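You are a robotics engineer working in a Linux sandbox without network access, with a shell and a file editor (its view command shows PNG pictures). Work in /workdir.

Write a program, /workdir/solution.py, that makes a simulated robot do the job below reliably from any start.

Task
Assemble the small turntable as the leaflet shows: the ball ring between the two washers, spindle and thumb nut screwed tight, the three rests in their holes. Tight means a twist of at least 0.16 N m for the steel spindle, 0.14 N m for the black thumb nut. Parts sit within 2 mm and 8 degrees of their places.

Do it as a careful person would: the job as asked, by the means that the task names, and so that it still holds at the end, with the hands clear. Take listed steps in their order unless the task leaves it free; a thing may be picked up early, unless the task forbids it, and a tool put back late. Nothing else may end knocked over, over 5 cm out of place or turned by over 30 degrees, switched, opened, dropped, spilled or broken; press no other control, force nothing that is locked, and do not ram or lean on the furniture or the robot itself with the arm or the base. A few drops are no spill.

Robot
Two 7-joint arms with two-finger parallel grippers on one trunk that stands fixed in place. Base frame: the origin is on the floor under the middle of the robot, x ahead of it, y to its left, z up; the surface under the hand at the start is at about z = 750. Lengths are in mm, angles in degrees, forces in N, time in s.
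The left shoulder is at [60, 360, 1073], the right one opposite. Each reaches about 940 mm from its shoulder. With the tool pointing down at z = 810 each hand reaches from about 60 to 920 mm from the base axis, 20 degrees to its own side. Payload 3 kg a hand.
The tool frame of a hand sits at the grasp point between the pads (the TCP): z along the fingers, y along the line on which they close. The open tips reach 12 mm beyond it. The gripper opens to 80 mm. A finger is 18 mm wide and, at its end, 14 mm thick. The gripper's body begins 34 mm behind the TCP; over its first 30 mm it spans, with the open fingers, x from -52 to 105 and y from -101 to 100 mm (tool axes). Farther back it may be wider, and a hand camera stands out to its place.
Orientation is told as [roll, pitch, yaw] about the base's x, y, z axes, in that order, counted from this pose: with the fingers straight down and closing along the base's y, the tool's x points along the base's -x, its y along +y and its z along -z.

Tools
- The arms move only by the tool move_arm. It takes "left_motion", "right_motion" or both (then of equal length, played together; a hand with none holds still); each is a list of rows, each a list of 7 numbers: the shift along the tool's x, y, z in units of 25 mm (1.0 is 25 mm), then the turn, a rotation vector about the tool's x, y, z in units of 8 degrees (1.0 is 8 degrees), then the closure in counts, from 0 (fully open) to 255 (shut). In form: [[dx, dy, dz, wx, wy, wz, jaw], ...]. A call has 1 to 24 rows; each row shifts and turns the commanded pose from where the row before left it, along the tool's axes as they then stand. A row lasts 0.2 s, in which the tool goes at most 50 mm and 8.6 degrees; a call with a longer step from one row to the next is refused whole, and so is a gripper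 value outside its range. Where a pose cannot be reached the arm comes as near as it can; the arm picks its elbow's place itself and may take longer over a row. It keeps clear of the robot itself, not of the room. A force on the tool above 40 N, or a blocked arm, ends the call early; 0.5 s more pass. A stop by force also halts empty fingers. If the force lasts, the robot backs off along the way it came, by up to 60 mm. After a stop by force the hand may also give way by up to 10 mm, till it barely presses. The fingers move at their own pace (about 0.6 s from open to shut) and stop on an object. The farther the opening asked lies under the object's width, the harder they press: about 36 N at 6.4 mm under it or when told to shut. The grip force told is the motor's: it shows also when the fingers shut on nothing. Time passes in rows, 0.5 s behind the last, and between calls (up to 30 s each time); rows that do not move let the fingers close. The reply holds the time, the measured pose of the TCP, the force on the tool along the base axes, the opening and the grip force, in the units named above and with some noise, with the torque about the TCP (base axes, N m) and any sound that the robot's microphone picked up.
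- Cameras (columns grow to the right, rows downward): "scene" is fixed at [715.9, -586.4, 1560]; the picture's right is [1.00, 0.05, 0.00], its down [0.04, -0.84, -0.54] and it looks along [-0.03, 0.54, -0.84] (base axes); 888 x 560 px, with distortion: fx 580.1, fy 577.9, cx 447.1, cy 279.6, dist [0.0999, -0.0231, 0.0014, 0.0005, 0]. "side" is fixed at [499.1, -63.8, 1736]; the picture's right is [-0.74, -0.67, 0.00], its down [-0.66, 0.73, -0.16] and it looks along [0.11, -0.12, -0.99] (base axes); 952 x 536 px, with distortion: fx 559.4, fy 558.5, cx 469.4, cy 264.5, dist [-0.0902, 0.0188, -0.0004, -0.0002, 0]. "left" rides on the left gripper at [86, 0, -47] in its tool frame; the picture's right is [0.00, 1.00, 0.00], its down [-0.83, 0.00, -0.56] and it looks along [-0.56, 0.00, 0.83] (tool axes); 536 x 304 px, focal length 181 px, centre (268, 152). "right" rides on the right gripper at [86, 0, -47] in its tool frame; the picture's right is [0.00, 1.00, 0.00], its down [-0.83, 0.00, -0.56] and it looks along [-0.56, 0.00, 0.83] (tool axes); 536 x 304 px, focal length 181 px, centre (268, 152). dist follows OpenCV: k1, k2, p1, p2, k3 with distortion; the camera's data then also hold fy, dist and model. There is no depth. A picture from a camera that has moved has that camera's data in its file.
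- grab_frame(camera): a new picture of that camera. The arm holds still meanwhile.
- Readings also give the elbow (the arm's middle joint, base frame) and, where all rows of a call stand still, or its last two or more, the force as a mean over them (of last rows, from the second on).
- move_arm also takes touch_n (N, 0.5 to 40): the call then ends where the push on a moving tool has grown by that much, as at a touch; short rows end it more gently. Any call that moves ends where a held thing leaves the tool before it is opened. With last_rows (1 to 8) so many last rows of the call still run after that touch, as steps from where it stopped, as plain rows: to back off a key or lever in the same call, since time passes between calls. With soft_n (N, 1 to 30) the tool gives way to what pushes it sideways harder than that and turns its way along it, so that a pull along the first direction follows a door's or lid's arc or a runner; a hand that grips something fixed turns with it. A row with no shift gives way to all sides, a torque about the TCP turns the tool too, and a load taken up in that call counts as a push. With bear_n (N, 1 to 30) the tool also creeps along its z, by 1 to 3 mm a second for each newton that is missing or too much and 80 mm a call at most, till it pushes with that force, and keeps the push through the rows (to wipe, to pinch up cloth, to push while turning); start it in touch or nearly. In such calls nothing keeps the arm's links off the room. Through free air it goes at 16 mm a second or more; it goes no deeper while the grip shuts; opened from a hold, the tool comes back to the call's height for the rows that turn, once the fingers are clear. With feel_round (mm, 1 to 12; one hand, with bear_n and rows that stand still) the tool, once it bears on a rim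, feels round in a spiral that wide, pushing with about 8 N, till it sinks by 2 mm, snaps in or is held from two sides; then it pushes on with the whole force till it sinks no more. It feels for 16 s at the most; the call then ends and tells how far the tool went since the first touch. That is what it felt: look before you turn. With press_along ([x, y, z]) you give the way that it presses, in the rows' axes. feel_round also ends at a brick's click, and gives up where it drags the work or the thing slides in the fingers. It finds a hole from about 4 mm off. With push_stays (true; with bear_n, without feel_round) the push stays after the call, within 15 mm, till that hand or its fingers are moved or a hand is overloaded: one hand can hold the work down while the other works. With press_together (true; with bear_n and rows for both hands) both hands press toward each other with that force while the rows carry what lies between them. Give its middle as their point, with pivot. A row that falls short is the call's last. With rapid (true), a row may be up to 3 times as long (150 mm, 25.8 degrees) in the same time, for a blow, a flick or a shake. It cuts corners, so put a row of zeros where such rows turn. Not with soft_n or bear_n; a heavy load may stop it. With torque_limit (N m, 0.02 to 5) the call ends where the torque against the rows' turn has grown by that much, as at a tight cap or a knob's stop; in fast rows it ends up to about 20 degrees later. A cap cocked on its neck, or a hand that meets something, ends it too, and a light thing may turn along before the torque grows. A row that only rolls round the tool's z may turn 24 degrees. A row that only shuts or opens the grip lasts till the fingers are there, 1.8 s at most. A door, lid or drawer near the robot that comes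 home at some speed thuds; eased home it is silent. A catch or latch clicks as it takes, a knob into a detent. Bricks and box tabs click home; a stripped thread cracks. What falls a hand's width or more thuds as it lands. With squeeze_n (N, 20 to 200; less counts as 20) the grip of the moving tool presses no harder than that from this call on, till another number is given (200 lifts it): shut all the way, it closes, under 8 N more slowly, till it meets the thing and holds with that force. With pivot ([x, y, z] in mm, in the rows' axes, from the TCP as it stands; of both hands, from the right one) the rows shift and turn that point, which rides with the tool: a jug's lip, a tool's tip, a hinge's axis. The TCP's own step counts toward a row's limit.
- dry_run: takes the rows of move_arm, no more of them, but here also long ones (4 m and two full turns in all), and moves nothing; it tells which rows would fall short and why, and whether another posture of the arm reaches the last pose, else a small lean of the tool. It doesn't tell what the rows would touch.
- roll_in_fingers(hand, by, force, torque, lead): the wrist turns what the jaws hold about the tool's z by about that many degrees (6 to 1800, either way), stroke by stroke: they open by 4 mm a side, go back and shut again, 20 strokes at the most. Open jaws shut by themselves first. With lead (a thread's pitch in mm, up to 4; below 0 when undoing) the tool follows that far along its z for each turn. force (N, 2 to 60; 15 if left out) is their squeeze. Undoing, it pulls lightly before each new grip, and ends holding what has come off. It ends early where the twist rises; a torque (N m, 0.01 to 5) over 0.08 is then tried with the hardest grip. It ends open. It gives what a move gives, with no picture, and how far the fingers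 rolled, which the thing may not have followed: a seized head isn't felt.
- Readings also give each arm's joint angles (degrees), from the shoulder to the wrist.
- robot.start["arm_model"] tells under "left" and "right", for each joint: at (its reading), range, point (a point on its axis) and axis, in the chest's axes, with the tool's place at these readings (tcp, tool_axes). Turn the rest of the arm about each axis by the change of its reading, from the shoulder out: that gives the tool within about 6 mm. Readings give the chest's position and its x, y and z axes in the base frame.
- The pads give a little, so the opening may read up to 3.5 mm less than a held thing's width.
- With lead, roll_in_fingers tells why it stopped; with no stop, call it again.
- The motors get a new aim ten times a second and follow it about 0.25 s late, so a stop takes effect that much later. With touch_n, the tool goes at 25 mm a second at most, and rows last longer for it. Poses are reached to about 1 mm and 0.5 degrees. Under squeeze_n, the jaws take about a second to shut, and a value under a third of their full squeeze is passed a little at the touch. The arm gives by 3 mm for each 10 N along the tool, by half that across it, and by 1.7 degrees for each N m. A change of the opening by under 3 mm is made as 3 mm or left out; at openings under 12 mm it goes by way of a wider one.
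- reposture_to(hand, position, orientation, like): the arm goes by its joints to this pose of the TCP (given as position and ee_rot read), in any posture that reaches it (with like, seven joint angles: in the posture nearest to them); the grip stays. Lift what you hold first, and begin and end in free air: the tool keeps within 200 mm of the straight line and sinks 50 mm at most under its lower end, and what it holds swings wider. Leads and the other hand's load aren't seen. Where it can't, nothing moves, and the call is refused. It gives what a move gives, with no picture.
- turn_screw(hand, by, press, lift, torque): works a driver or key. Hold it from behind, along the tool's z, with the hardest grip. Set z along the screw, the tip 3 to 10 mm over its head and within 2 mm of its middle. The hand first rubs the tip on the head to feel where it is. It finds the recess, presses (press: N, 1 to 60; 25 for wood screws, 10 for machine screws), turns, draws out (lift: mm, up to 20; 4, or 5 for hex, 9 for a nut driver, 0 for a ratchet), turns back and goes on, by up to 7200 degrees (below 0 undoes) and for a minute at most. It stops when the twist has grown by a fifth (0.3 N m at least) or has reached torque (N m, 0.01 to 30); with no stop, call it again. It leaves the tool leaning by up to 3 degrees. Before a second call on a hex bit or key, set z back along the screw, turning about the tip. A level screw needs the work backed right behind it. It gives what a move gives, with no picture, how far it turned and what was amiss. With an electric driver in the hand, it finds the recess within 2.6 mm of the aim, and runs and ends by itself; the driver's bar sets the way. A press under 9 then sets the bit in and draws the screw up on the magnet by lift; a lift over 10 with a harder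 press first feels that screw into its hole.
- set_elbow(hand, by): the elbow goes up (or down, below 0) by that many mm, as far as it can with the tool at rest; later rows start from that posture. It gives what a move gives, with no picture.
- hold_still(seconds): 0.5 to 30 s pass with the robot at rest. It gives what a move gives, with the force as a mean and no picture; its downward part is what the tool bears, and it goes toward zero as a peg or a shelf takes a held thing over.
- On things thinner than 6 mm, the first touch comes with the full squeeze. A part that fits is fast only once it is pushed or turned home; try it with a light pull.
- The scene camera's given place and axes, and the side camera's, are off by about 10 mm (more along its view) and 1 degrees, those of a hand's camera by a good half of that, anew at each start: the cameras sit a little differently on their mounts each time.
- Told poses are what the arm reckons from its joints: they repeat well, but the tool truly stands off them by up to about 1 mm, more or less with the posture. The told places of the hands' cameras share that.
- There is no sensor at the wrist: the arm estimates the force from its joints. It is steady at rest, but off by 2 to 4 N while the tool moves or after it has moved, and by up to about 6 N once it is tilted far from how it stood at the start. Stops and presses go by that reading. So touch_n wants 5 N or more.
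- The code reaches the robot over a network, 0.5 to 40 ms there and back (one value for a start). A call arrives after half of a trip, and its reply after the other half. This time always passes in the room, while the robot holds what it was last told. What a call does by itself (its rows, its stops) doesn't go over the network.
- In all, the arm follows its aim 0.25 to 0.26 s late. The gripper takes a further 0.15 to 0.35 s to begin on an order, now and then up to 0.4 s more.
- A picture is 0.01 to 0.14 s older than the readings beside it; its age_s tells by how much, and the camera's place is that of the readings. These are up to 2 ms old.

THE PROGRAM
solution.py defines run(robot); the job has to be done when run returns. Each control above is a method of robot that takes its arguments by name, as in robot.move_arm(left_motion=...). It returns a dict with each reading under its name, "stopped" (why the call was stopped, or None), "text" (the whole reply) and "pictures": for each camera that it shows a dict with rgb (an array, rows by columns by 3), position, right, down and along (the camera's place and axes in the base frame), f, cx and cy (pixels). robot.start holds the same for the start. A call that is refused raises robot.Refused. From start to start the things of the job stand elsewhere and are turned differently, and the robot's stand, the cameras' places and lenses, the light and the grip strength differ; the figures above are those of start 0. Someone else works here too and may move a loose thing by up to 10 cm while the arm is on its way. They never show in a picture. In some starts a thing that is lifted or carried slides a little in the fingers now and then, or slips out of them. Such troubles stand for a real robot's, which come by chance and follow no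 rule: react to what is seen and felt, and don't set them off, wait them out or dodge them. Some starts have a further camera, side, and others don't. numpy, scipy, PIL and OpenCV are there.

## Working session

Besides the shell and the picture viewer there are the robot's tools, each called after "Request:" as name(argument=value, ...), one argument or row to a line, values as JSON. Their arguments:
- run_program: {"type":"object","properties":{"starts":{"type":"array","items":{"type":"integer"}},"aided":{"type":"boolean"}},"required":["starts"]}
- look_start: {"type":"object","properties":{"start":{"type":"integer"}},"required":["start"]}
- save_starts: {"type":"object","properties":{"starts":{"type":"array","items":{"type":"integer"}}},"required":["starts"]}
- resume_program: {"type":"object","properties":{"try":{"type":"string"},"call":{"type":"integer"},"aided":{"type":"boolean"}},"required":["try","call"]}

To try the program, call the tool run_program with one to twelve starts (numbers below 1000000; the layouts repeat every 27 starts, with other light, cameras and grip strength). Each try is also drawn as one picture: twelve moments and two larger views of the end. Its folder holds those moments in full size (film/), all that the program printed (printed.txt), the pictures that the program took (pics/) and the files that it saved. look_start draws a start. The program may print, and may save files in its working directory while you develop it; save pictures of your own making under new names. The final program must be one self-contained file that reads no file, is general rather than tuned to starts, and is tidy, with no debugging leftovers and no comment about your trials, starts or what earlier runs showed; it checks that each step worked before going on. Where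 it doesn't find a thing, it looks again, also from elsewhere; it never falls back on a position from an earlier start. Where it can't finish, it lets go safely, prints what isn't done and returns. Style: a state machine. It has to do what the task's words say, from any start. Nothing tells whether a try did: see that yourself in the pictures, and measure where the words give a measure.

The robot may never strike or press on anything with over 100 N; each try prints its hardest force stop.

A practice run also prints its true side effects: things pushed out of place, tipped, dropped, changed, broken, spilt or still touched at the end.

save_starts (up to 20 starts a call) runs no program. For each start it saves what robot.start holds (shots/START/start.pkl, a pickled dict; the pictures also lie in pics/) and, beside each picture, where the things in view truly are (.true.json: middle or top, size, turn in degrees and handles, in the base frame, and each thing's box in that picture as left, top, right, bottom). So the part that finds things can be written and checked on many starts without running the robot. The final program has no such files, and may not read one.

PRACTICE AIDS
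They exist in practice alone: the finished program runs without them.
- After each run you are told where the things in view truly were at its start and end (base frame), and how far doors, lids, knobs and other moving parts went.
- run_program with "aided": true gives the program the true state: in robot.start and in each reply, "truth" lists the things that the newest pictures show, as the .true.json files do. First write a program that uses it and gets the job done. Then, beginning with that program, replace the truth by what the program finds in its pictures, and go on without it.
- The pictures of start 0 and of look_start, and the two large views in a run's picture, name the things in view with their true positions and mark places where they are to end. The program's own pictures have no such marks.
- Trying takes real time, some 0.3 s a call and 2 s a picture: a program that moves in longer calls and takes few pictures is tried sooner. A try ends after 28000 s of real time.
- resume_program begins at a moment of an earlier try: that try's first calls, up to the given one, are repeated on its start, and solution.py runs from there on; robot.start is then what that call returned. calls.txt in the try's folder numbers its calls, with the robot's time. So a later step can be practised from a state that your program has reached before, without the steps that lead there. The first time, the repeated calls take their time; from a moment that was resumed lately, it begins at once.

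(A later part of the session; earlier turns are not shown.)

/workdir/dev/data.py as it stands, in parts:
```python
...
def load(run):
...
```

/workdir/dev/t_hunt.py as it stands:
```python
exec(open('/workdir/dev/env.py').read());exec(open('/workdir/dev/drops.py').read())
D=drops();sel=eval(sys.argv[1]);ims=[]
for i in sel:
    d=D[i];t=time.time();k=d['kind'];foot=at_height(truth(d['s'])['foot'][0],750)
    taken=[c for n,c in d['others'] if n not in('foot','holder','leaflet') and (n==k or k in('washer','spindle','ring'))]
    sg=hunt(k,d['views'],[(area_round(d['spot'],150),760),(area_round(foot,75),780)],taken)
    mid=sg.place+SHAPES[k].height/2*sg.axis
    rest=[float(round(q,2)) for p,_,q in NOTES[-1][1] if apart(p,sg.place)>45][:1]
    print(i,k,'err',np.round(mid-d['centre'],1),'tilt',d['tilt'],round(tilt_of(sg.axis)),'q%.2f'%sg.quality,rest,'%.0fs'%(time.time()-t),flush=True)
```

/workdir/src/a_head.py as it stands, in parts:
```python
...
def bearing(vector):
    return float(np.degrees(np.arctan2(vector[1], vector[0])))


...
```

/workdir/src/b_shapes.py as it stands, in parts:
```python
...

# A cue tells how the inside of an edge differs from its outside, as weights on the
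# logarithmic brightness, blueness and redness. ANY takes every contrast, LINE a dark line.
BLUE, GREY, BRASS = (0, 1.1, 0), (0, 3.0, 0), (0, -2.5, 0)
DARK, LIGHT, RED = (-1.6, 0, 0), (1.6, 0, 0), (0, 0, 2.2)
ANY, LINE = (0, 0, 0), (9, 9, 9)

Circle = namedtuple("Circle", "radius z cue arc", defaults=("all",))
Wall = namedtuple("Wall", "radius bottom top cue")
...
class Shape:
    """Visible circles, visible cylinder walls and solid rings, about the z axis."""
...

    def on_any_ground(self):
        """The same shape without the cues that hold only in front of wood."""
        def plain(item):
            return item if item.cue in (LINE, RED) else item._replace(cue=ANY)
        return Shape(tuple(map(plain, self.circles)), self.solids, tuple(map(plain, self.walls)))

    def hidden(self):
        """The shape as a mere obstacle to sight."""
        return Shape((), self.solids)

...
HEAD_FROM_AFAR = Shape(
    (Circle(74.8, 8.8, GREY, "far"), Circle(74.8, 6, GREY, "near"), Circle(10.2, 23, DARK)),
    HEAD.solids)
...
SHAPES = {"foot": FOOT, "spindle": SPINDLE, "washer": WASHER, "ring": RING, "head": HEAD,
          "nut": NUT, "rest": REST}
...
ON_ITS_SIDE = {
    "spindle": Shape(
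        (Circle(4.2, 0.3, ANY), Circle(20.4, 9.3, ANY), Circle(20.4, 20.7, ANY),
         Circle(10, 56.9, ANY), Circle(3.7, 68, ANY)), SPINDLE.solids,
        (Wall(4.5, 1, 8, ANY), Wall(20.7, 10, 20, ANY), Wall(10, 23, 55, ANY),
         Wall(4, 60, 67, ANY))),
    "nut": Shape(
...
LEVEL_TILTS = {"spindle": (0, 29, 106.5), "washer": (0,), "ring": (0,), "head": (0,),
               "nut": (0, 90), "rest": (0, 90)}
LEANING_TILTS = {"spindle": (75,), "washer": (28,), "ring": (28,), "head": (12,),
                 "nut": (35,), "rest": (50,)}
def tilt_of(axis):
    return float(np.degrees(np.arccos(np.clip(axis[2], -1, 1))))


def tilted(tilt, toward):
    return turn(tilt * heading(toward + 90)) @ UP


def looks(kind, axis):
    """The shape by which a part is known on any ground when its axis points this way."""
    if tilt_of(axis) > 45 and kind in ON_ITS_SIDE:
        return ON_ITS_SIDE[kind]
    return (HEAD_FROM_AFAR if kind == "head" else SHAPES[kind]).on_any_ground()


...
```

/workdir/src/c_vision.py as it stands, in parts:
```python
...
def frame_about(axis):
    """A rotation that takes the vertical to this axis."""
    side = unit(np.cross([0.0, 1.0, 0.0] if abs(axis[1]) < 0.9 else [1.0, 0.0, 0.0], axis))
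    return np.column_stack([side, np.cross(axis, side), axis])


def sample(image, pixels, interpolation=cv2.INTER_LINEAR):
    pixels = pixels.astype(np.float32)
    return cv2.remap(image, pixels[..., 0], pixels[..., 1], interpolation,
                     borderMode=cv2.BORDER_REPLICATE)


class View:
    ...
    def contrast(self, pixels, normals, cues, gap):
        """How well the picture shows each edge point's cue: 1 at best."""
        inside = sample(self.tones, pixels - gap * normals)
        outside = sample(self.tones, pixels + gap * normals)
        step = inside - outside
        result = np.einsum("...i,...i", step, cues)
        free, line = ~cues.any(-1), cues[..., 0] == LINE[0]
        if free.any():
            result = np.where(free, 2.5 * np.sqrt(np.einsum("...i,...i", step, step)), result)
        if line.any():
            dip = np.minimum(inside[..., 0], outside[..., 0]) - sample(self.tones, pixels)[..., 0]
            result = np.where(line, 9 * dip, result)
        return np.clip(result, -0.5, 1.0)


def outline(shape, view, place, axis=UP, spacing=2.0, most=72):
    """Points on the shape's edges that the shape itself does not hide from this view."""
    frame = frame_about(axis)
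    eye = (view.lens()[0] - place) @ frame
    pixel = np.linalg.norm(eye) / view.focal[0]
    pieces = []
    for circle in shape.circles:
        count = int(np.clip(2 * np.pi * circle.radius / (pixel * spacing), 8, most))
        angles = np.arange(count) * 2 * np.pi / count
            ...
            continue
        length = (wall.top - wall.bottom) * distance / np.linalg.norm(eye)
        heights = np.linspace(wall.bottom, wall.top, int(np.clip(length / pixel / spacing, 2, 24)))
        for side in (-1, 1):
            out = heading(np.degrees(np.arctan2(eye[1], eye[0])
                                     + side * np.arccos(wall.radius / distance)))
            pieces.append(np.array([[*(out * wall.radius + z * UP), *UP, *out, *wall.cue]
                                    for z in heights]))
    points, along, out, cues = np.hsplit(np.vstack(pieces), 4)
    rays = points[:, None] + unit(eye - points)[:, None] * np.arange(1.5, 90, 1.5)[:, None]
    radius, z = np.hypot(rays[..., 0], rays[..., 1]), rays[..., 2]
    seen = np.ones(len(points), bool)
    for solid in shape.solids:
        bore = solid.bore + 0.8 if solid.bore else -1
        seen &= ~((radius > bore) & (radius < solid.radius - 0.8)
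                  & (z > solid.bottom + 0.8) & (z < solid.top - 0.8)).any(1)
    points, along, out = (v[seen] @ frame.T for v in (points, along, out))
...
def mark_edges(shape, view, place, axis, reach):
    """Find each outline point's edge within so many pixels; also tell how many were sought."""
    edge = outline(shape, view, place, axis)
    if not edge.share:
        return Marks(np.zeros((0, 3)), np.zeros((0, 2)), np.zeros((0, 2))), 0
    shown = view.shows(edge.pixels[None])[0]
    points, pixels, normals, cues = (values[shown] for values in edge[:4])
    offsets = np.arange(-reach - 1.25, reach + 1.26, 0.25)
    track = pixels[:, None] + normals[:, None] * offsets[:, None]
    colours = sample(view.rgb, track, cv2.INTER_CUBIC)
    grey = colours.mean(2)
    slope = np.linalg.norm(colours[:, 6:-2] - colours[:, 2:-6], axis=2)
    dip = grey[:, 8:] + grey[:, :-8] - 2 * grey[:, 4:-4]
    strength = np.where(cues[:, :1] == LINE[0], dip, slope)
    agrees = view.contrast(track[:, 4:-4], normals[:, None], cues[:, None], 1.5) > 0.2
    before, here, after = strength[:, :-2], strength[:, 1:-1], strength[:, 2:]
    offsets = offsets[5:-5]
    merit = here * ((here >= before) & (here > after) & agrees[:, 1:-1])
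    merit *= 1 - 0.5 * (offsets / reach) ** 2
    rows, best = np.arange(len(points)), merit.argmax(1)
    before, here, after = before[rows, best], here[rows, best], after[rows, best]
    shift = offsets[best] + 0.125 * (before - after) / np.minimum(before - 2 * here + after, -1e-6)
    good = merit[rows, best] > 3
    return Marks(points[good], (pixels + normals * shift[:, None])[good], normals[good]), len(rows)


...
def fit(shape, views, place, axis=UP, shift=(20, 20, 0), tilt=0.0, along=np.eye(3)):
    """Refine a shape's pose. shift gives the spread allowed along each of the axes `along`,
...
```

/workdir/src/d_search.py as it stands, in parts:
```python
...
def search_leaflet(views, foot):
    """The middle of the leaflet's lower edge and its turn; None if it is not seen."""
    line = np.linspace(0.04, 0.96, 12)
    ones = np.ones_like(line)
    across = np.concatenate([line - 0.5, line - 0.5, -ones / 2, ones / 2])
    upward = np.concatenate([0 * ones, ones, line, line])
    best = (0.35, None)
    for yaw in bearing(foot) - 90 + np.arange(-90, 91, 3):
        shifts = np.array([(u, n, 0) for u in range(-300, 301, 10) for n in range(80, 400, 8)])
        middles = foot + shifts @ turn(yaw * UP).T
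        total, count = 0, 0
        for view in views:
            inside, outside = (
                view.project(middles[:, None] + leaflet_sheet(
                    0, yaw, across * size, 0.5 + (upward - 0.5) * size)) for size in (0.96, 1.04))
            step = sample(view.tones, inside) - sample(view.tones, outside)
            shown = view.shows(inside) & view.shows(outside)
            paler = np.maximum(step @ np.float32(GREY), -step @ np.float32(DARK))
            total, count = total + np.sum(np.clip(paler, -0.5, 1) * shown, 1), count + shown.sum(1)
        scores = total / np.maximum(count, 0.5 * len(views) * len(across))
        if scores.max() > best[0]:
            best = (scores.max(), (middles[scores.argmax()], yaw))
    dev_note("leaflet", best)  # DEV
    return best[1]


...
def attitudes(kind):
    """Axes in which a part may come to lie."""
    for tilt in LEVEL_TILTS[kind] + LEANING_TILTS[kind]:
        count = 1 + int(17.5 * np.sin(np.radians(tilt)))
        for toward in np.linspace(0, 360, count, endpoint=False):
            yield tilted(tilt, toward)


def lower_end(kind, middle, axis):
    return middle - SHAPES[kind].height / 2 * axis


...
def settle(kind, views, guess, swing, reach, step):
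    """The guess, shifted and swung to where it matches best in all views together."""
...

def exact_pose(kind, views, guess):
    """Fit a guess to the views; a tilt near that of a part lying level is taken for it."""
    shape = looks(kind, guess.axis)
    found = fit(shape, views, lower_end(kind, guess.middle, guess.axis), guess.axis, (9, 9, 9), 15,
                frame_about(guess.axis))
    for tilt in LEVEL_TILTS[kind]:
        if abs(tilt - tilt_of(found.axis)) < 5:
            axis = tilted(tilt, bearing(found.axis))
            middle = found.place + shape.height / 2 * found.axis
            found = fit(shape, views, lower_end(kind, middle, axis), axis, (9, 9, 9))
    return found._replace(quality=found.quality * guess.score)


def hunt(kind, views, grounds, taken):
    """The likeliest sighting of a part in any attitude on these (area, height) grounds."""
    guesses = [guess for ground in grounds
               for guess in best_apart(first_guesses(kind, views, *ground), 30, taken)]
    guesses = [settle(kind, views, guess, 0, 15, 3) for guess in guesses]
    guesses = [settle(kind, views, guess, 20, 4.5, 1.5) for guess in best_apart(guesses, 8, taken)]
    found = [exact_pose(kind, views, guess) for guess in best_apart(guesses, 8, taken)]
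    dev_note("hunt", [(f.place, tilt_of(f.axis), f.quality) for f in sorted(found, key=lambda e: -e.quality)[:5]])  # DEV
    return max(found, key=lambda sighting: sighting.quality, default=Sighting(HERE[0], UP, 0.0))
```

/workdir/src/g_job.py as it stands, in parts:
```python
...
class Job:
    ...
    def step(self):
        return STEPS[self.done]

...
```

```bash
cd /workdir && python - <<'EOF'
s=open('src/b_shapes.py').read()
a=s.index('# A cue tells');b=s.index('Circle = namedtuple')
s=s[:a]+'''# A cue tells how the inside of an edge differs from its outside, as weights on the
# logarithmic brightness, blueness and redness, on a contrast of any kind, and on a dark line.
Cue = namedtuple("Cue", "bright blue red any line", defaults=(0,) * 5)
BLUE, GREY, BRASS = Cue(blue=1.1), Cue(blue=3.0), Cue(blue=-2.5)
DARK, RED, ANY, LINE = Cue(bright=-1.6), Cue(red=2.2), Cue(any=1), Cue(line=1)

'''+s[b:]
a=s.index('    def on_any_ground');b=s.index('    def hidden')
s=s[:a]+'''    def on_any_ground(self, weight=1.0):
        """The same shape, with any contrast counting where its cues count on wood."""
        def plain(item):
            if item.cue in (LINE, RED, ANY):
                return item
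            return item._replace(cue=item.cue._replace(any=weight))
        return Shape(tuple(map(plain, self.circles)), self.solids, tuple(map(plain, self.walls)))

'''+s[b:]
s=s.replace('''(Wall(4.5, 1, 8, ANY), Wall(20.7, 10, 20, ANY), Wall(10, 23, 55, ANY),
         Wall(4, 60, 67, ANY))),''','''(Wall(4.5, 1, 8, GREY), Wall(20.7, 10, 20, GREY), Wall(10, 23, 55, GREY),
         Wall(4, 60, 67, GREY))),''')
s=s.replace('''        return ON_ITS_SIDE[kind]
    return (HEAD_FROM_AFAR if kind == "head" else SHAPES[kind]).on_any_ground()''','''        return ON_ITS_SIDE[kind].on_any_ground(0.6)
    return (HEAD_FROM_AFAR if kind == "head" else SHAPES[kind]).on_any_ground(0.8)''')
open('src/b_shapes.py','w').write(s)
s=open('src/c_vision.py').read()
a=s.index('        result = np.einsum("...i,...i", step, cues)');b=s.index('def outline(')
s=s[:a]+'''        result = np.einsum("...i,...i", step, cues[..., :3])
        free, line = cues[..., 3], cues[..., 4]
        if free.any():
            size = np.minimum(2.5 * np.sqrt(np.einsum("...i,...i", step, step)), 1)
            result = np.where(free, np.maximum(result, free * size), result)
        if line.any():
            dip = np.minimum(inside[..., 0], outside[..., 0]) - sample(self.tones, pixels)[..., 0]
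            result = np.where(line, 9 * dip, result)
        return np.clip(result, -0.5, 1.0)


'''+s[b:]
s=s.replace("np.hsplit(np.vstack(pieces), 4)","np.hsplit(np.vstack(pieces), (3, 6, 9))")
s=s.replace("np.where(cues[:, :1] == LINE[0], dip, slope)","np.where(cues[:, 4:], dip, slope)")
open('src/c_vision.py','w').write(s)
s=open('src/d_search.py').read()
s=s.replace("paler = np.maximum(step @ np.float32(GREY), -step @ np.float32(DARK))","paler = np.maximum(step[..., 1] * GREY.blue, step[..., 0] * -DARK.bright)")
s=s.replace('''            found = fit(shape, views, lower_end(kind, middle, axis), axis, (9, 9, 9))
    return found._replace(quality=found.quality * guess.score)''','''            found = fit(shape, views, lower_end(kind, middle, axis), axis, (9, 9, 9))
            return found._replace(quality=found.quality * guess.score)
    oddness = min(abs(tilt - tilt_of(found.axis)) for tilt in LEVEL_TILTS[kind])
    return found._replace(quality=found.quality * guess.score * (1 - oddness / 200))''')
s=s.replace('''a tilt near that of a part lying level is taken for it."""''','''a tilt near that of a part lying level is taken for it,
    and other tilts count as less likely."""''')
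open('src/d_search.py','w').write(s)
EOF
(python dev/t_hunt.py "range(0,17)" > /tmp/h1.txt 2>&1 &  python dev/t_hunt.py "range(17,34)" > /tmp/h2.txt 2>&1; wait); cat /tmp/h1.txt /tmp/h2.txt | sort -k2,2 | cut -d' ' -f1,2,4- | sed 's/tilt//' | paste - - 
```

```text
17 head [-0.7 -0.6 -0.7]  8 8 q0.67 [0.19] 3s	25 head [-1.   0.4  0.1]  0 0 q0.93 [0.2] 3s
33 head [ 0.7 -0.7  0.1]  8 8 q0.64 [0.18] 3s	8 head [0.4 0.6 0.5]  16 16 q0.67 [0.16] 4s
16 nut [ 0.3  0.2 -0.2]  0 0 q0.96 [0.48] 8s	24 nut [-0.8 -0.3  0.3]  180 0 q0.97 [0.48] 8s
32 nut [ 0.1 -0.7 -0.4]  0 0 q0.91 [0.55] 8s	6 nut [ 0.3 -0.7  0.1]  0 0 q0.97 [] 7s
0 rest [ 0.  -0.8 -0.6]  0 0 q0.88 [0.28] 10s	1 rest [-0.1 -1.  -0. ]  90 90 q0.75 [0.24] 10s
10 rest [ 0.  -0.4 -0.6]  90 90 q0.74 [0.29] 11s	13 rest [-0.  -0.  -0.5]  0 0 q0.85 [0.26] 10s
15 rest [-0.4 -0.2 -0.5]  90 90 q0.78 [0.31] 10s	19 rest [-1.4  1.2 -0.2]  90 90 q0.76 [0.27] 10s
2 rest [ 0.5 -0.5 -0.3]  90 90 q0.75 [0.29] 11s	21 rest [-0.6  0.9 -0.7]  0 0 q0.86 [0.33] 10s
23 rest [-0.2  0.8 -0.8]  65 65 q0.62 [0.27] 11s	27 rest [-0.2 -0.6 -0.6]  0 0 q0.76 [0.26] 10s
29 rest [-0.5 -0.5  0.2]  113 110 q0.63 [0.25] 10s	31 rest [ 0.3  0.7 -0.9]  90 90 q0.63 [0.27] 10s
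11 ring [-0.  -0.2 -1. ]  0 0 q0.53 [0.23] 4s	3 ring [ 2.2 -1.5 -3.1]  0 9 q0.43 [0.35] 4s
18 spindle [ 0.   1.3 -0.3]  74 73 q0.42 [0.21] 19s	26 spindle [-0.  -0.1 -0.1]  107 106 q0.43 [0.28] 20s
7 spindle [ 0.4 -0.4  0. ]  0 0 q0.75 [0.34] 20s	9 spindle [  9.4 -24.   -2.8]  74 97 q0.24 [0.21] 19s
12 washer [-0.2 -0.1 -1. ]  30 29 q0.72 [0.3] 4s	14 washer [-0.3 -0.6 -0.9]  0 0 q0.84 [0.34] 4s
20 washer [-0.4  0.3 -0.3]  180 0 q0.82 [0.33] 4s	22 washer [-0.3  0.  -0.9]  23 22 q0.70 [0.34] 4s
28 washer [ 0.3 -0.8 -0.1]  29 28 q0.59 [0.27] 4s	30 washer [-0.2 -0.8 -0.2]  0 0 q0.82 [0.29] 4s
4 washer [ 0.7 -1.2 -0.4]  0 0 q0.86 [0.21] 4s	5 washer [ 0.6 -0.6 -0.3]  0 0 q0.83 [0.45] 4s
```

```bash
cd /workdir && python - <<'EOF'
s=open('src/d_search.py').read()
a=s.index('def exact_pose');b=s.index('def hunt(')
s=s[:a]+'''def exact_pose(kind, views, guess):
    """Fit a guess to the views. The tilts of a part lying level count as the likelier ones."""
    shape = looks(kind, guess.axis)
    free = fit(shape, views, lower_end(kind, guess.middle, guess.axis), guess.axis, (9, 9, 9), 15,
               frame_about(guess.axis))
    oddness, tilt = min((abs(tilt - tilt_of(free.axis)), tilt) for tilt in LEVEL_TILTS[kind])
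    axis = tilted(tilt, bearing(free.axis))
    start = settle(kind, views, guess._replace(axis=axis), 0, 4, 1)
    level = fit(shape, views, lower_end(kind, start.middle, axis), axis, (9, 9, 9))
    return max(level._replace(quality=level.quality * start.score),
               free._replace(quality=free.quality * guess.score * (0.9 - oddness / 400)),
               key=lambda sighting: sighting.quality)


'''+s[b:]
s=s.replace('''    for tilt in LEVEL_TILTS[kind] + LEANING_TILTS[kind]:
        count = 1 + int(17.5 * np.sin(np.radians(tilt)))''','''    size = max(SHAPES[kind].height, 2 * SHAPES[kind].radius)
    for tilt in LEVEL_TILTS[kind] + LEANING_TILTS[kind]:
        count = 1 + int(size / 2.4 * np.sin(np.radians(tilt)))''')
open('src/d_search.py','w').write(s)
EOF
(python dev/t_hunt.py "[3,11,9,12,22,28,8,17,33]" > /tmp/h1.txt 2>&1 &  python dev/t_hunt.py "[18,26,29,23,1,5,32]" > /tmp/h2.txt 2>&1; wait); cat /tmp/h1.txt /tmp/h2.txt | sort -k2,2 | cut -d' ' -f1,2,4- | sed 's/tilt//' | paste - - 
```

```text
17 head [-0.7 -0.6 -0.7]  8 8 q0.65 [0.18] 4s	33 head [ 0.7 -0.7  0.1]  8 8 q0.61 [0.17] 5s
8 head [0.4 0.6 0.5]  16 16 q0.63 [0.2] 5s	32 nut [ 0.1 -0.7 -0.5]  0 0 q0.90 [0.51] 5s
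1 rest [-0.1 -1.  -0.1]  90 90 q0.77 [0.26] 7s	23 rest [-0.2  0.7 -0.8]  65 65 q0.62 [] 8s
29 rest [-0.3 -0.5  0.1]  113 112 q0.57 [0.27] 8s	11 ring [ 0.3 -0.2 -0.6]  0 5 q0.55 [] 4s
3 ring [ 0.9 -1.1 -0.5]  0 0 q0.48 [0.35] 4s	18 spindle [ 0.2  1.3 -0.3]  74 74 q0.38 [0.27] 29s
26 spindle [ 0.  -0.1 -0.1]  107 106 q0.45 [0.3] 26s	9 spindle [ 0.3 -0.3 -1.7]  74 75 q0.44 [0.21] 29s
12 washer [-0.2 -0.1 -0.9]  30 29 q0.71 [0.39] 4s	22 washer [-0.3  0.  -0.9]  23 22 q0.66 [0.34] 4s
28 washer [ 0.3 -0.8 -0.2]  29 28 q0.59 [0.31] 4s	5 washer [ 0.6 -0.6 -0.3]  0 0 q0.83 [0.35] 3s
```

```bash
cd /workdir && python - <<'EOF'
import pickle
st,log=pickle.load(open('/workdir/runs/022_start6/log.pkl','rb'))
for n,k,r in log:
    if n=='roll_in_fingers': print({a:b for a,b in r.items() if a in('stopped','fingers rolled','strokes')})
EOF
grep -h -A3 "INSPECT" runs/022_start{5,6,7,10}/notes.txt | grep -v "stack\|^--\|holes\|PLAN" | awk '/INSPECT/{k=$4} /inspect/{print k,$0}' | grep -v "washer\|ring" | sort | cut -c1-70 | paste - -
```

```text
{'stopped': None, 'fingers rolled': 1030.0, 'strokes': 7}
{'stopped': None, 'fingers rolled': 900.0, 'strokes': 6}
{'stopped': 'the twist at the wrist rose to the torque asked for', 'fingers rolled': 271.0, 'strokes': 4}
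{'stopped': 'the twist at the wrist rose to the torque asked for', 'fingers rolled': 183.0, 'strokes': 4}
{'stopped': None, 'fingers rolled': 1030.0, 'strokes': 7}
{'stopped': None, 'fingers rolled': 900.0, 'strokes': 6}
{'stopped': 'the twist at the wrist rose to the torque asked for', 'fingers rolled': 235.0, 'strokes': 5}
{'stopped': None, 'fingers rolled': 601.0, 'strokes': 7}
{'stopped': 'the twist at the wrist rose to the torque asked for', 'fingers rolled': 405.0, 'strokes': 8}
head     inspect [ 0.09  0.05 -0.23] [ 0.23 -0.02] 0.94	head     inspect [ 0.14  0.07 -0.26] [ 0.13 -0.01] 0.94
head     inspect [ 0.43  0.21 -0.62] [-0.13  0.03] 0.96	head     inspect [ 0.46  0.32 -0.77] [-0.14 -0.26] 0.96
nut     inspect [ 0.11 -0.31  0.68] [0.11 0.36] 0.95	nut     inspect [ 0.27 -0.31  0.47] [ 0.23 -0.02] 1.00
nut     inspect [-0.15  0.17 -0.06] [0.34 0.26] 1.00	nut     inspect [0.12 0.06 0.68] [0.66 0.3 ] 0.99
rest     inspect [-0.   -0.09 -0.15] [ 0.22 -0.49] 1.00	rest     inspect [-0.02 -0.03  0.52] [ 0.01 -0.69] 1.00
rest     inspect [0. 0. 0.] [0. 0.] 0.00	rest     inspect [0. 0. 0.] [0. 0.] 0.00
rest     inspect [0. 0. 0.] [0. 0.] 0.00	rest     inspect [0. 0. 0.] [0. 0.] 0.00
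rest     inspect [0. 0. 0.] [0. 0.] 0.00	rest     inspect [0. 0. 0.] [0. 0.] 0.00
rest     inspect [0. 0. 0.] [0. 0.] 0.00	rest     inspect [0. 0. 0.] [0. 0.] 0.00
rest     inspect [0.03 0.04 0.9 ] [-0.14 -0.12] 0.93	spindle     inspect [-0.34 -0.13  0.28] [-0.05 -0.05] 0.96
spindle     inspect [-0.35 -0.4   0.37] [-0.16 -0.11] 0.97	spindle     inspect [-0.49 -0.41  0.9 ] [0.28 0.02] 0.94
spindle     inspect [-0.69 -0.37  1.15] [ 0.19 -0.05] 0.91	
```

```bash
cd /workdir && ls -la . src dev && wc -l src/*.py && cat src/a_head.py src/b_shapes.py
```

```text
.:
total 96
drwxr-xr-x  9 agent agent  4096 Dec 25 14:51 .
drwxr-xr-x 22 root  root   4096 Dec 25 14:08 ..
drwxr-xr-x  2 agent agent  4096 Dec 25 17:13 dev
drwxr-xr-x  2 agent agent  4096 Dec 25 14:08 pics
drwxr-xr-x 34 agent agent  4096 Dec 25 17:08 runs
drwxr-xr-x 29 agent agent  4096 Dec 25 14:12 shots
-rw-r--r--  1 agent agent 60571 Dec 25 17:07 solution.py
drwxr-xr-x  2 agent agent  4096 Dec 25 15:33 src
drwxr-xr-x  3 agent agent  4096 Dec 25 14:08 start0
drwxr-xr-x  2 agent agent  4096 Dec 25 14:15 view

dev:
total 144
drwxr-xr-x 2 agent agent 4096 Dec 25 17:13 .
drwxr-xr-x 9 agent agent 4096 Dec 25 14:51 ..
-rw-r--r-- 1 agent agent  824 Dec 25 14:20 an1.py
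-rw-r--r-- 1 agent agent  922 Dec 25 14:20 an2.py
-rw-r--r-- 1 agent agent  333 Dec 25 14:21 an3.py
-rw-r--r-- 1 agent agent  896 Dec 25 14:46 an4.py
-rw-r--r-- 1 agent agent  682 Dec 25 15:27 build.py
-rw-r--r-- 1 agent agent  801 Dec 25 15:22 calls.py
-rw-r--r-- 1 agent agent  382 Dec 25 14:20 data.py
-rw-r--r-- 1 agent agent 1320 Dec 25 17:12 drops.py
-rw-r--r-- 1 agent agent 2302 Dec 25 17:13 env.py
-rw-r--r-- 1 agent agent 1156 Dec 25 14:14 ex1.py
-rw-r--r-- 1 agent agent 1553 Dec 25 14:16 ex2.py
-rw-r--r-- 1 agent agent  944 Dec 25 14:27 ex3.py
-rw-r--r-- 1 agent agent 1081 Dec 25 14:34 ex4.py
-rw-r--r-- 1 agent agent  681 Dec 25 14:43 ex5.py
-rw-r--r-- 1 agent agent  781 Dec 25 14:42 ex6.py
-rw-r--r-- 1 agent agent 1007 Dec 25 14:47 ex7.py
-rw-r--r-- 1 agent agent  815 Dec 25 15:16 ex8.py
-rw-r--r-- 1 agent agent  768 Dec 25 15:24 ex9.py
-rw-r--r-- 1 agent agent 2142 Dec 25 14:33 geo.pkl
-rw-r--r-- 1 agent agent 5025 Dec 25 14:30 geo.py
-rw-r--r-- 1 agent agent  776 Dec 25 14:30 geo2.py
-rw-r--r-- 1 agent agent 2906 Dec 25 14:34 lib0.py
-rw-r--r-- 1 agent agent 1148 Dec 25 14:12 ov.py
-rw-r--r-- 1 agent agent  561 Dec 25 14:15 sheet.py
-rw-r--r-- 1 agent agent 1078 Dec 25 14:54 t_fit.py
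-rw-r--r-- 1 agent agent  544 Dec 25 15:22 t_held.py
-rw-r--r-- 1 agent agent  709 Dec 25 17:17 t_hunt.py
-rw-r--r-- 1 agent agent  439 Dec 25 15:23 t_insp.py
-rw-r--r-- 1 agent agent  798 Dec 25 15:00 t_survey.py
-rw-r--r-- 1 agent agent 3369 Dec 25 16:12 tap.py
-rw-r--r-- 1 agent agent  634 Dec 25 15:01 truth.py
-rw-r--r-- 1 agent agent 1594 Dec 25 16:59 x_drop.py
-rw-r--r-- 1 agent agent  957 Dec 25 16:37 x_twist.py

src:
total 80
drwxr-xr-x 2 agent agent  4096 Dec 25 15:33 .
drwxr-xr-x 9 agent agent  4096 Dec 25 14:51 ..
-rw-r--r-- 1 agent agent  1194 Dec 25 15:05 a_head.py
-rw-r--r-- 1 agent agent  6077 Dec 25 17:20 b_shapes.py
-rw-r--r-- 1 agent agent 14695 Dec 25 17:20 c_vision.py
-rw-r--r-- 1 agent agent  8705 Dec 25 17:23 d_search.py
-rw-r--r-- 1 agent agent  6812 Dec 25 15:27 e_hand.py
-rw-r--r-- 1 agent agent  3492 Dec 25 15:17 f_plan.py
-rw-r--r-- 1 agent agent 19639 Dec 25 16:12 g_job.py
   45 src/a_head.py
  137 src/b_shapes.py
  298 src/c_vision.py
  186 src/d_search.py
  164 src/e_hand.py
   78 src/f_plan.py
  425 src/g_job.py
 1333 total
"""Assemble the small turntable: spindle, washer, ball ring, washer, head, thumb nut, rests.

Every part is a body of revolution, so it is found by matching its circles to the edges in a
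picture. Lengths are in mm, angles in degrees, and places in the robot's base frame.
"""
import re
from collections import Counter, namedtuple
from dataclasses import dataclass, field
from enum import Enum, auto

import cv2
import numpy as np
from scipy.ndimage import maximum_filter
from scipy.spatial.transform import Rotation

UP = np.array([0.0, 0.0, 1.0])
TABLE_Z = 750.0


def turn(vector):
    """Rotation matrix of a rotation vector in degrees."""
    return Rotation.from_rotvec(vector, degrees=True).as_matrix()


def heading(degrees):
    return np.array([np.cos(np.radians(degrees)), np.sin(np.radians(degrees)), 0.0])


def bearing(vector):
    return float(np.degrees(np.arctan2(vector[1], vector[0])))


def unit(vectors):
    return vectors / (np.linalg.norm(vectors, axis=-1, keepdims=True) + 1e-9)


def apart(a, b):
    """Horizontal distance of two places."""
    return float(np.hypot(a[0] - b[0], a[1] - b[1]))


def at_height(place, z):
    return np.array([place[0], place[1], z])


# --------------------------------------------------------------------------- the parts' shapes

# A cue tells how the inside of an edge differs from its outside, as weights on the
# logarithmic brightness, blueness and redness, on a contrast of any kind, and on a dark line.
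Cue = namedtuple("Cue", "bright blue red any line", defaults=(0,) * 5)
BLUE, GREY, BRASS = Cue(blue=1.1), Cue(blue=3.0), Cue(blue=-2.5)
DARK, RED, ANY, LINE = Cue(bright=-1.6), Cue(red=2.2), Cue(any=1), Cue(line=1)

Circle = namedtuple("Circle", "radius z cue arc", defaults=("all",))
Wall = namedtuple("Wall", "radius bottom top cue")
Solid = namedtuple("Solid", "bore radius bottom top")


@dataclass(frozen=True)
class Shape:
    """Visible circles, visible cylinder walls and solid rings, about the z axis."""

    circles: tuple
    solids: tuple
    walls: tuple = ()

    def __add__(self, other):
        return Shape(self.circles + other.circles, self.solids + other.solids,
                     self.walls + other.walls)

    def raised(self, by):
        def lift(item):
            return item._replace(bottom=item.bottom + by, top=item.top + by)
        return Shape(tuple(c._replace(z=c.z + by) for c in self.circles),
                     tuple(map(lift, self.solids)), tuple(map(lift, self.walls)))

    def on_any_ground(self, weight=1.0):
        """The same shape, with any contrast counting where its cues count on wood."""
        def plain(item):
            if item.cue in (LINE, RED, ANY):
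                return item
            return item._replace(cue=item.cue._replace(any=weight))
        return Shape(tuple(map(plain, self.circles)), self.solids, tuple(map(plain, self.walls)))

    def hidden(self):
        """The shape as a mere obstacle to sight."""
        return Shape((), self.solids)

    @property
    def height(self):
        return max(solid.top for solid in self.solids)

    @property
    def radius(self):
        return max(solid.radius for solid in self.solids)


FOOT = Shape(
    (Circle(62, 12.5, BLUE, "far"), Circle(61.8, 0.5, BLUE, "near"), Circle(5.2, 33.3, DARK)),
    (Solid(0, 62, 0, 12.5), Solid(5.2, 24, 0, 34)))
SPINDLE = Shape(
    (Circle(20.3, 20.6, GREY, "far"), Circle(20.6, 20, GREY, "near"),
     Circle(10, 56.9, ANY), Circle(9.7, 20.5, ANY, "near")),
    (Solid(0, 4.5, 0, 9), Solid(0, 20.7, 9, 21), Solid(0, 10, 21, 57.5), Solid(0, 4, 57, 68)),
    (Wall(10, 23, 55, ANY),))
WASHER = Shape(
    (Circle(19.6, 3.8, GREY, "far"), Circle(19.7, 3.2, GREY, "near"), Circle(10.3, 3.5, DARK)),
    (Solid(10.3, 20, 0, 4),))
RING = Shape(
    (Circle(20, 4.6, BRASS, "far"), Circle(20, 1.2, BRASS, "near"), Circle(10.3, 4.8, DARK)),
    (Solid(10.3, 20, 1, 5),))
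HEAD = Shape(
    (Circle(74.8, 8.8, GREY, "far"), Circle(69, 9.3, LINE), Circle(60, 9.3, LINE),
     Circle(40, 9.3, LINE), Circle(30, 9.3, LINE), Circle(10.2, 23, DARK)),
    (Solid(10.2, 75, 0, 9), Solid(10.2, 21, 0, 23)))
NUT = Shape(
    (Circle(13.6, 10.7, DARK, "far"), Circle(13.6, 0.7, DARK, "near"), Circle(4.2, 11, DARK)),
    (Solid(4.2, 14, 0, 11),), (Wall(13.7, 2, 9, DARK),))
REST = Shape(
    (Circle(7.8, 8.8, RED, "near"), Circle(8, 33, DARK, "near"), Circle(7.3, 36.6, DARK, "far")),
    (Solid(0, 3.8, 0, 9), Solid(0, 8, 9, 36.5), Solid(0, 5, 36, 40)), (Wall(8, 11, 31, RED),))
HEAD_FROM_AFAR = Shape(
    (Circle(74.8, 8.8, GREY, "far"), Circle(74.8, 6, GREY, "near"), Circle(10.2, 23, DARK)),
    HEAD.solids)
HOLE = Shape((Circle(4.3, 9, ANY),), (Solid(4.3, 9, 0, 9),))

SHAPES = {"foot": FOOT, "spindle": SPINDLE, "washer": WASHER, "ring": RING, "head": HEAD,
          "nut": NUT, "rest": REST}

# In the air, the lower edges of a part show as well.
IN_THE_AIR = {kind: (SHAPES[kind] + Shape(circles, ())).on_any_ground() for kind, circles in {
    "spindle": (Circle(20.5, 9.2, ANY, "near"), Circle(3.7, 68, ANY, "far")),
    "washer": (Circle(19.8, 0.2, ANY, "near"), Circle(10.3, 0.2, ANY, "far")),
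    "ring": (Circle(10.3, 1, ANY, "far"),), "head": (), "nut": (),
    "rest": (Circle(3.6, 0.4, ANY, "near"),)}.items()}

# A part that has fallen over shows its walls rather than its top.
ON_ITS_SIDE = {
    "spindle": Shape(
        (Circle(4.2, 0.3, ANY), Circle(20.4, 9.3, ANY), Circle(20.4, 20.7, ANY),
         Circle(10, 56.9, ANY), Circle(3.7, 68, ANY)), SPINDLE.solids,
        (Wall(4.5, 1, 8, GREY), Wall(20.7, 10, 20, GREY), Wall(10, 23, 55, GREY),
         Wall(4, 60, 67, GREY))),
    "nut": Shape(
        (Circle(13.6, 0.5, ANY), Circle(13.6, 10.5, ANY)), NUT.solids, NUT.walls),
    "rest": Shape(
        (Circle(3.6, 0.3, ANY), Circle(7.8, 9.2, ANY), Circle(8, 33, ANY), Circle(5, 39, ANY)),
        REST.solids, (Wall(3.8, 1, 8, RED), Wall(8, 11, 31, RED), Wall(7.6, 34, 37, DARK)))}

# The tilts in which each part can lie on a level surface, or leaning on a low edge.
LEVEL_TILTS = {"spindle": (0, 29, 106.5), "washer": (0,), "ring": (0,), "head": (0,),
               "nut": (0, 90), "rest": (0, 90)}
LEANING_TILTS = {"spindle": (75,), "washer": (28,), "ring": (28,), "head": (12,),
                 "nut": (35,), "rest": (50,)}


def tilt_of(axis):
    return float(np.degrees(np.arccos(np.clip(axis[2], -1, 1))))


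def tilted(tilt, toward):
    return turn(tilt * heading(toward + 90)) @ UP


def looks(kind, axis):
    """The shape by which a part is known on any ground when its axis points this way."""
    if tilt_of(axis) > 45 and kind in ON_ITS_SIDE:
        return ON_ITS_SIDE[kind].on_any_ground(0.6)
    return (HEAD_FROM_AFAR if kind == "head" else SHAPES[kind]).on_any_ground(0.8)


# Where the parts stand on their holder: kind, x, y about its middle, and height over the table.
HOLDER = (("spindle", 36, 78, 7), ("ring", -38, 68, 24),
          ("washer", -38, 0, 24), ("washer", -38, -68, 24),
          ("rest", 36, 10, 7), ("rest", 36, -36, 7), ("rest", 36, -82, 7))
HOLDER_SIZE = np.array([136.0, 216.0, 16.0])
PEG = Shape((), (Solid(0, 15, 16, 24), Solid(0, 10, 24, 27)))

# The leaflet stands on its long edge and leans back: its width, depth and height.
LEAFLET_SIZE = np.array([420.0, 134.0, 265.0])
```

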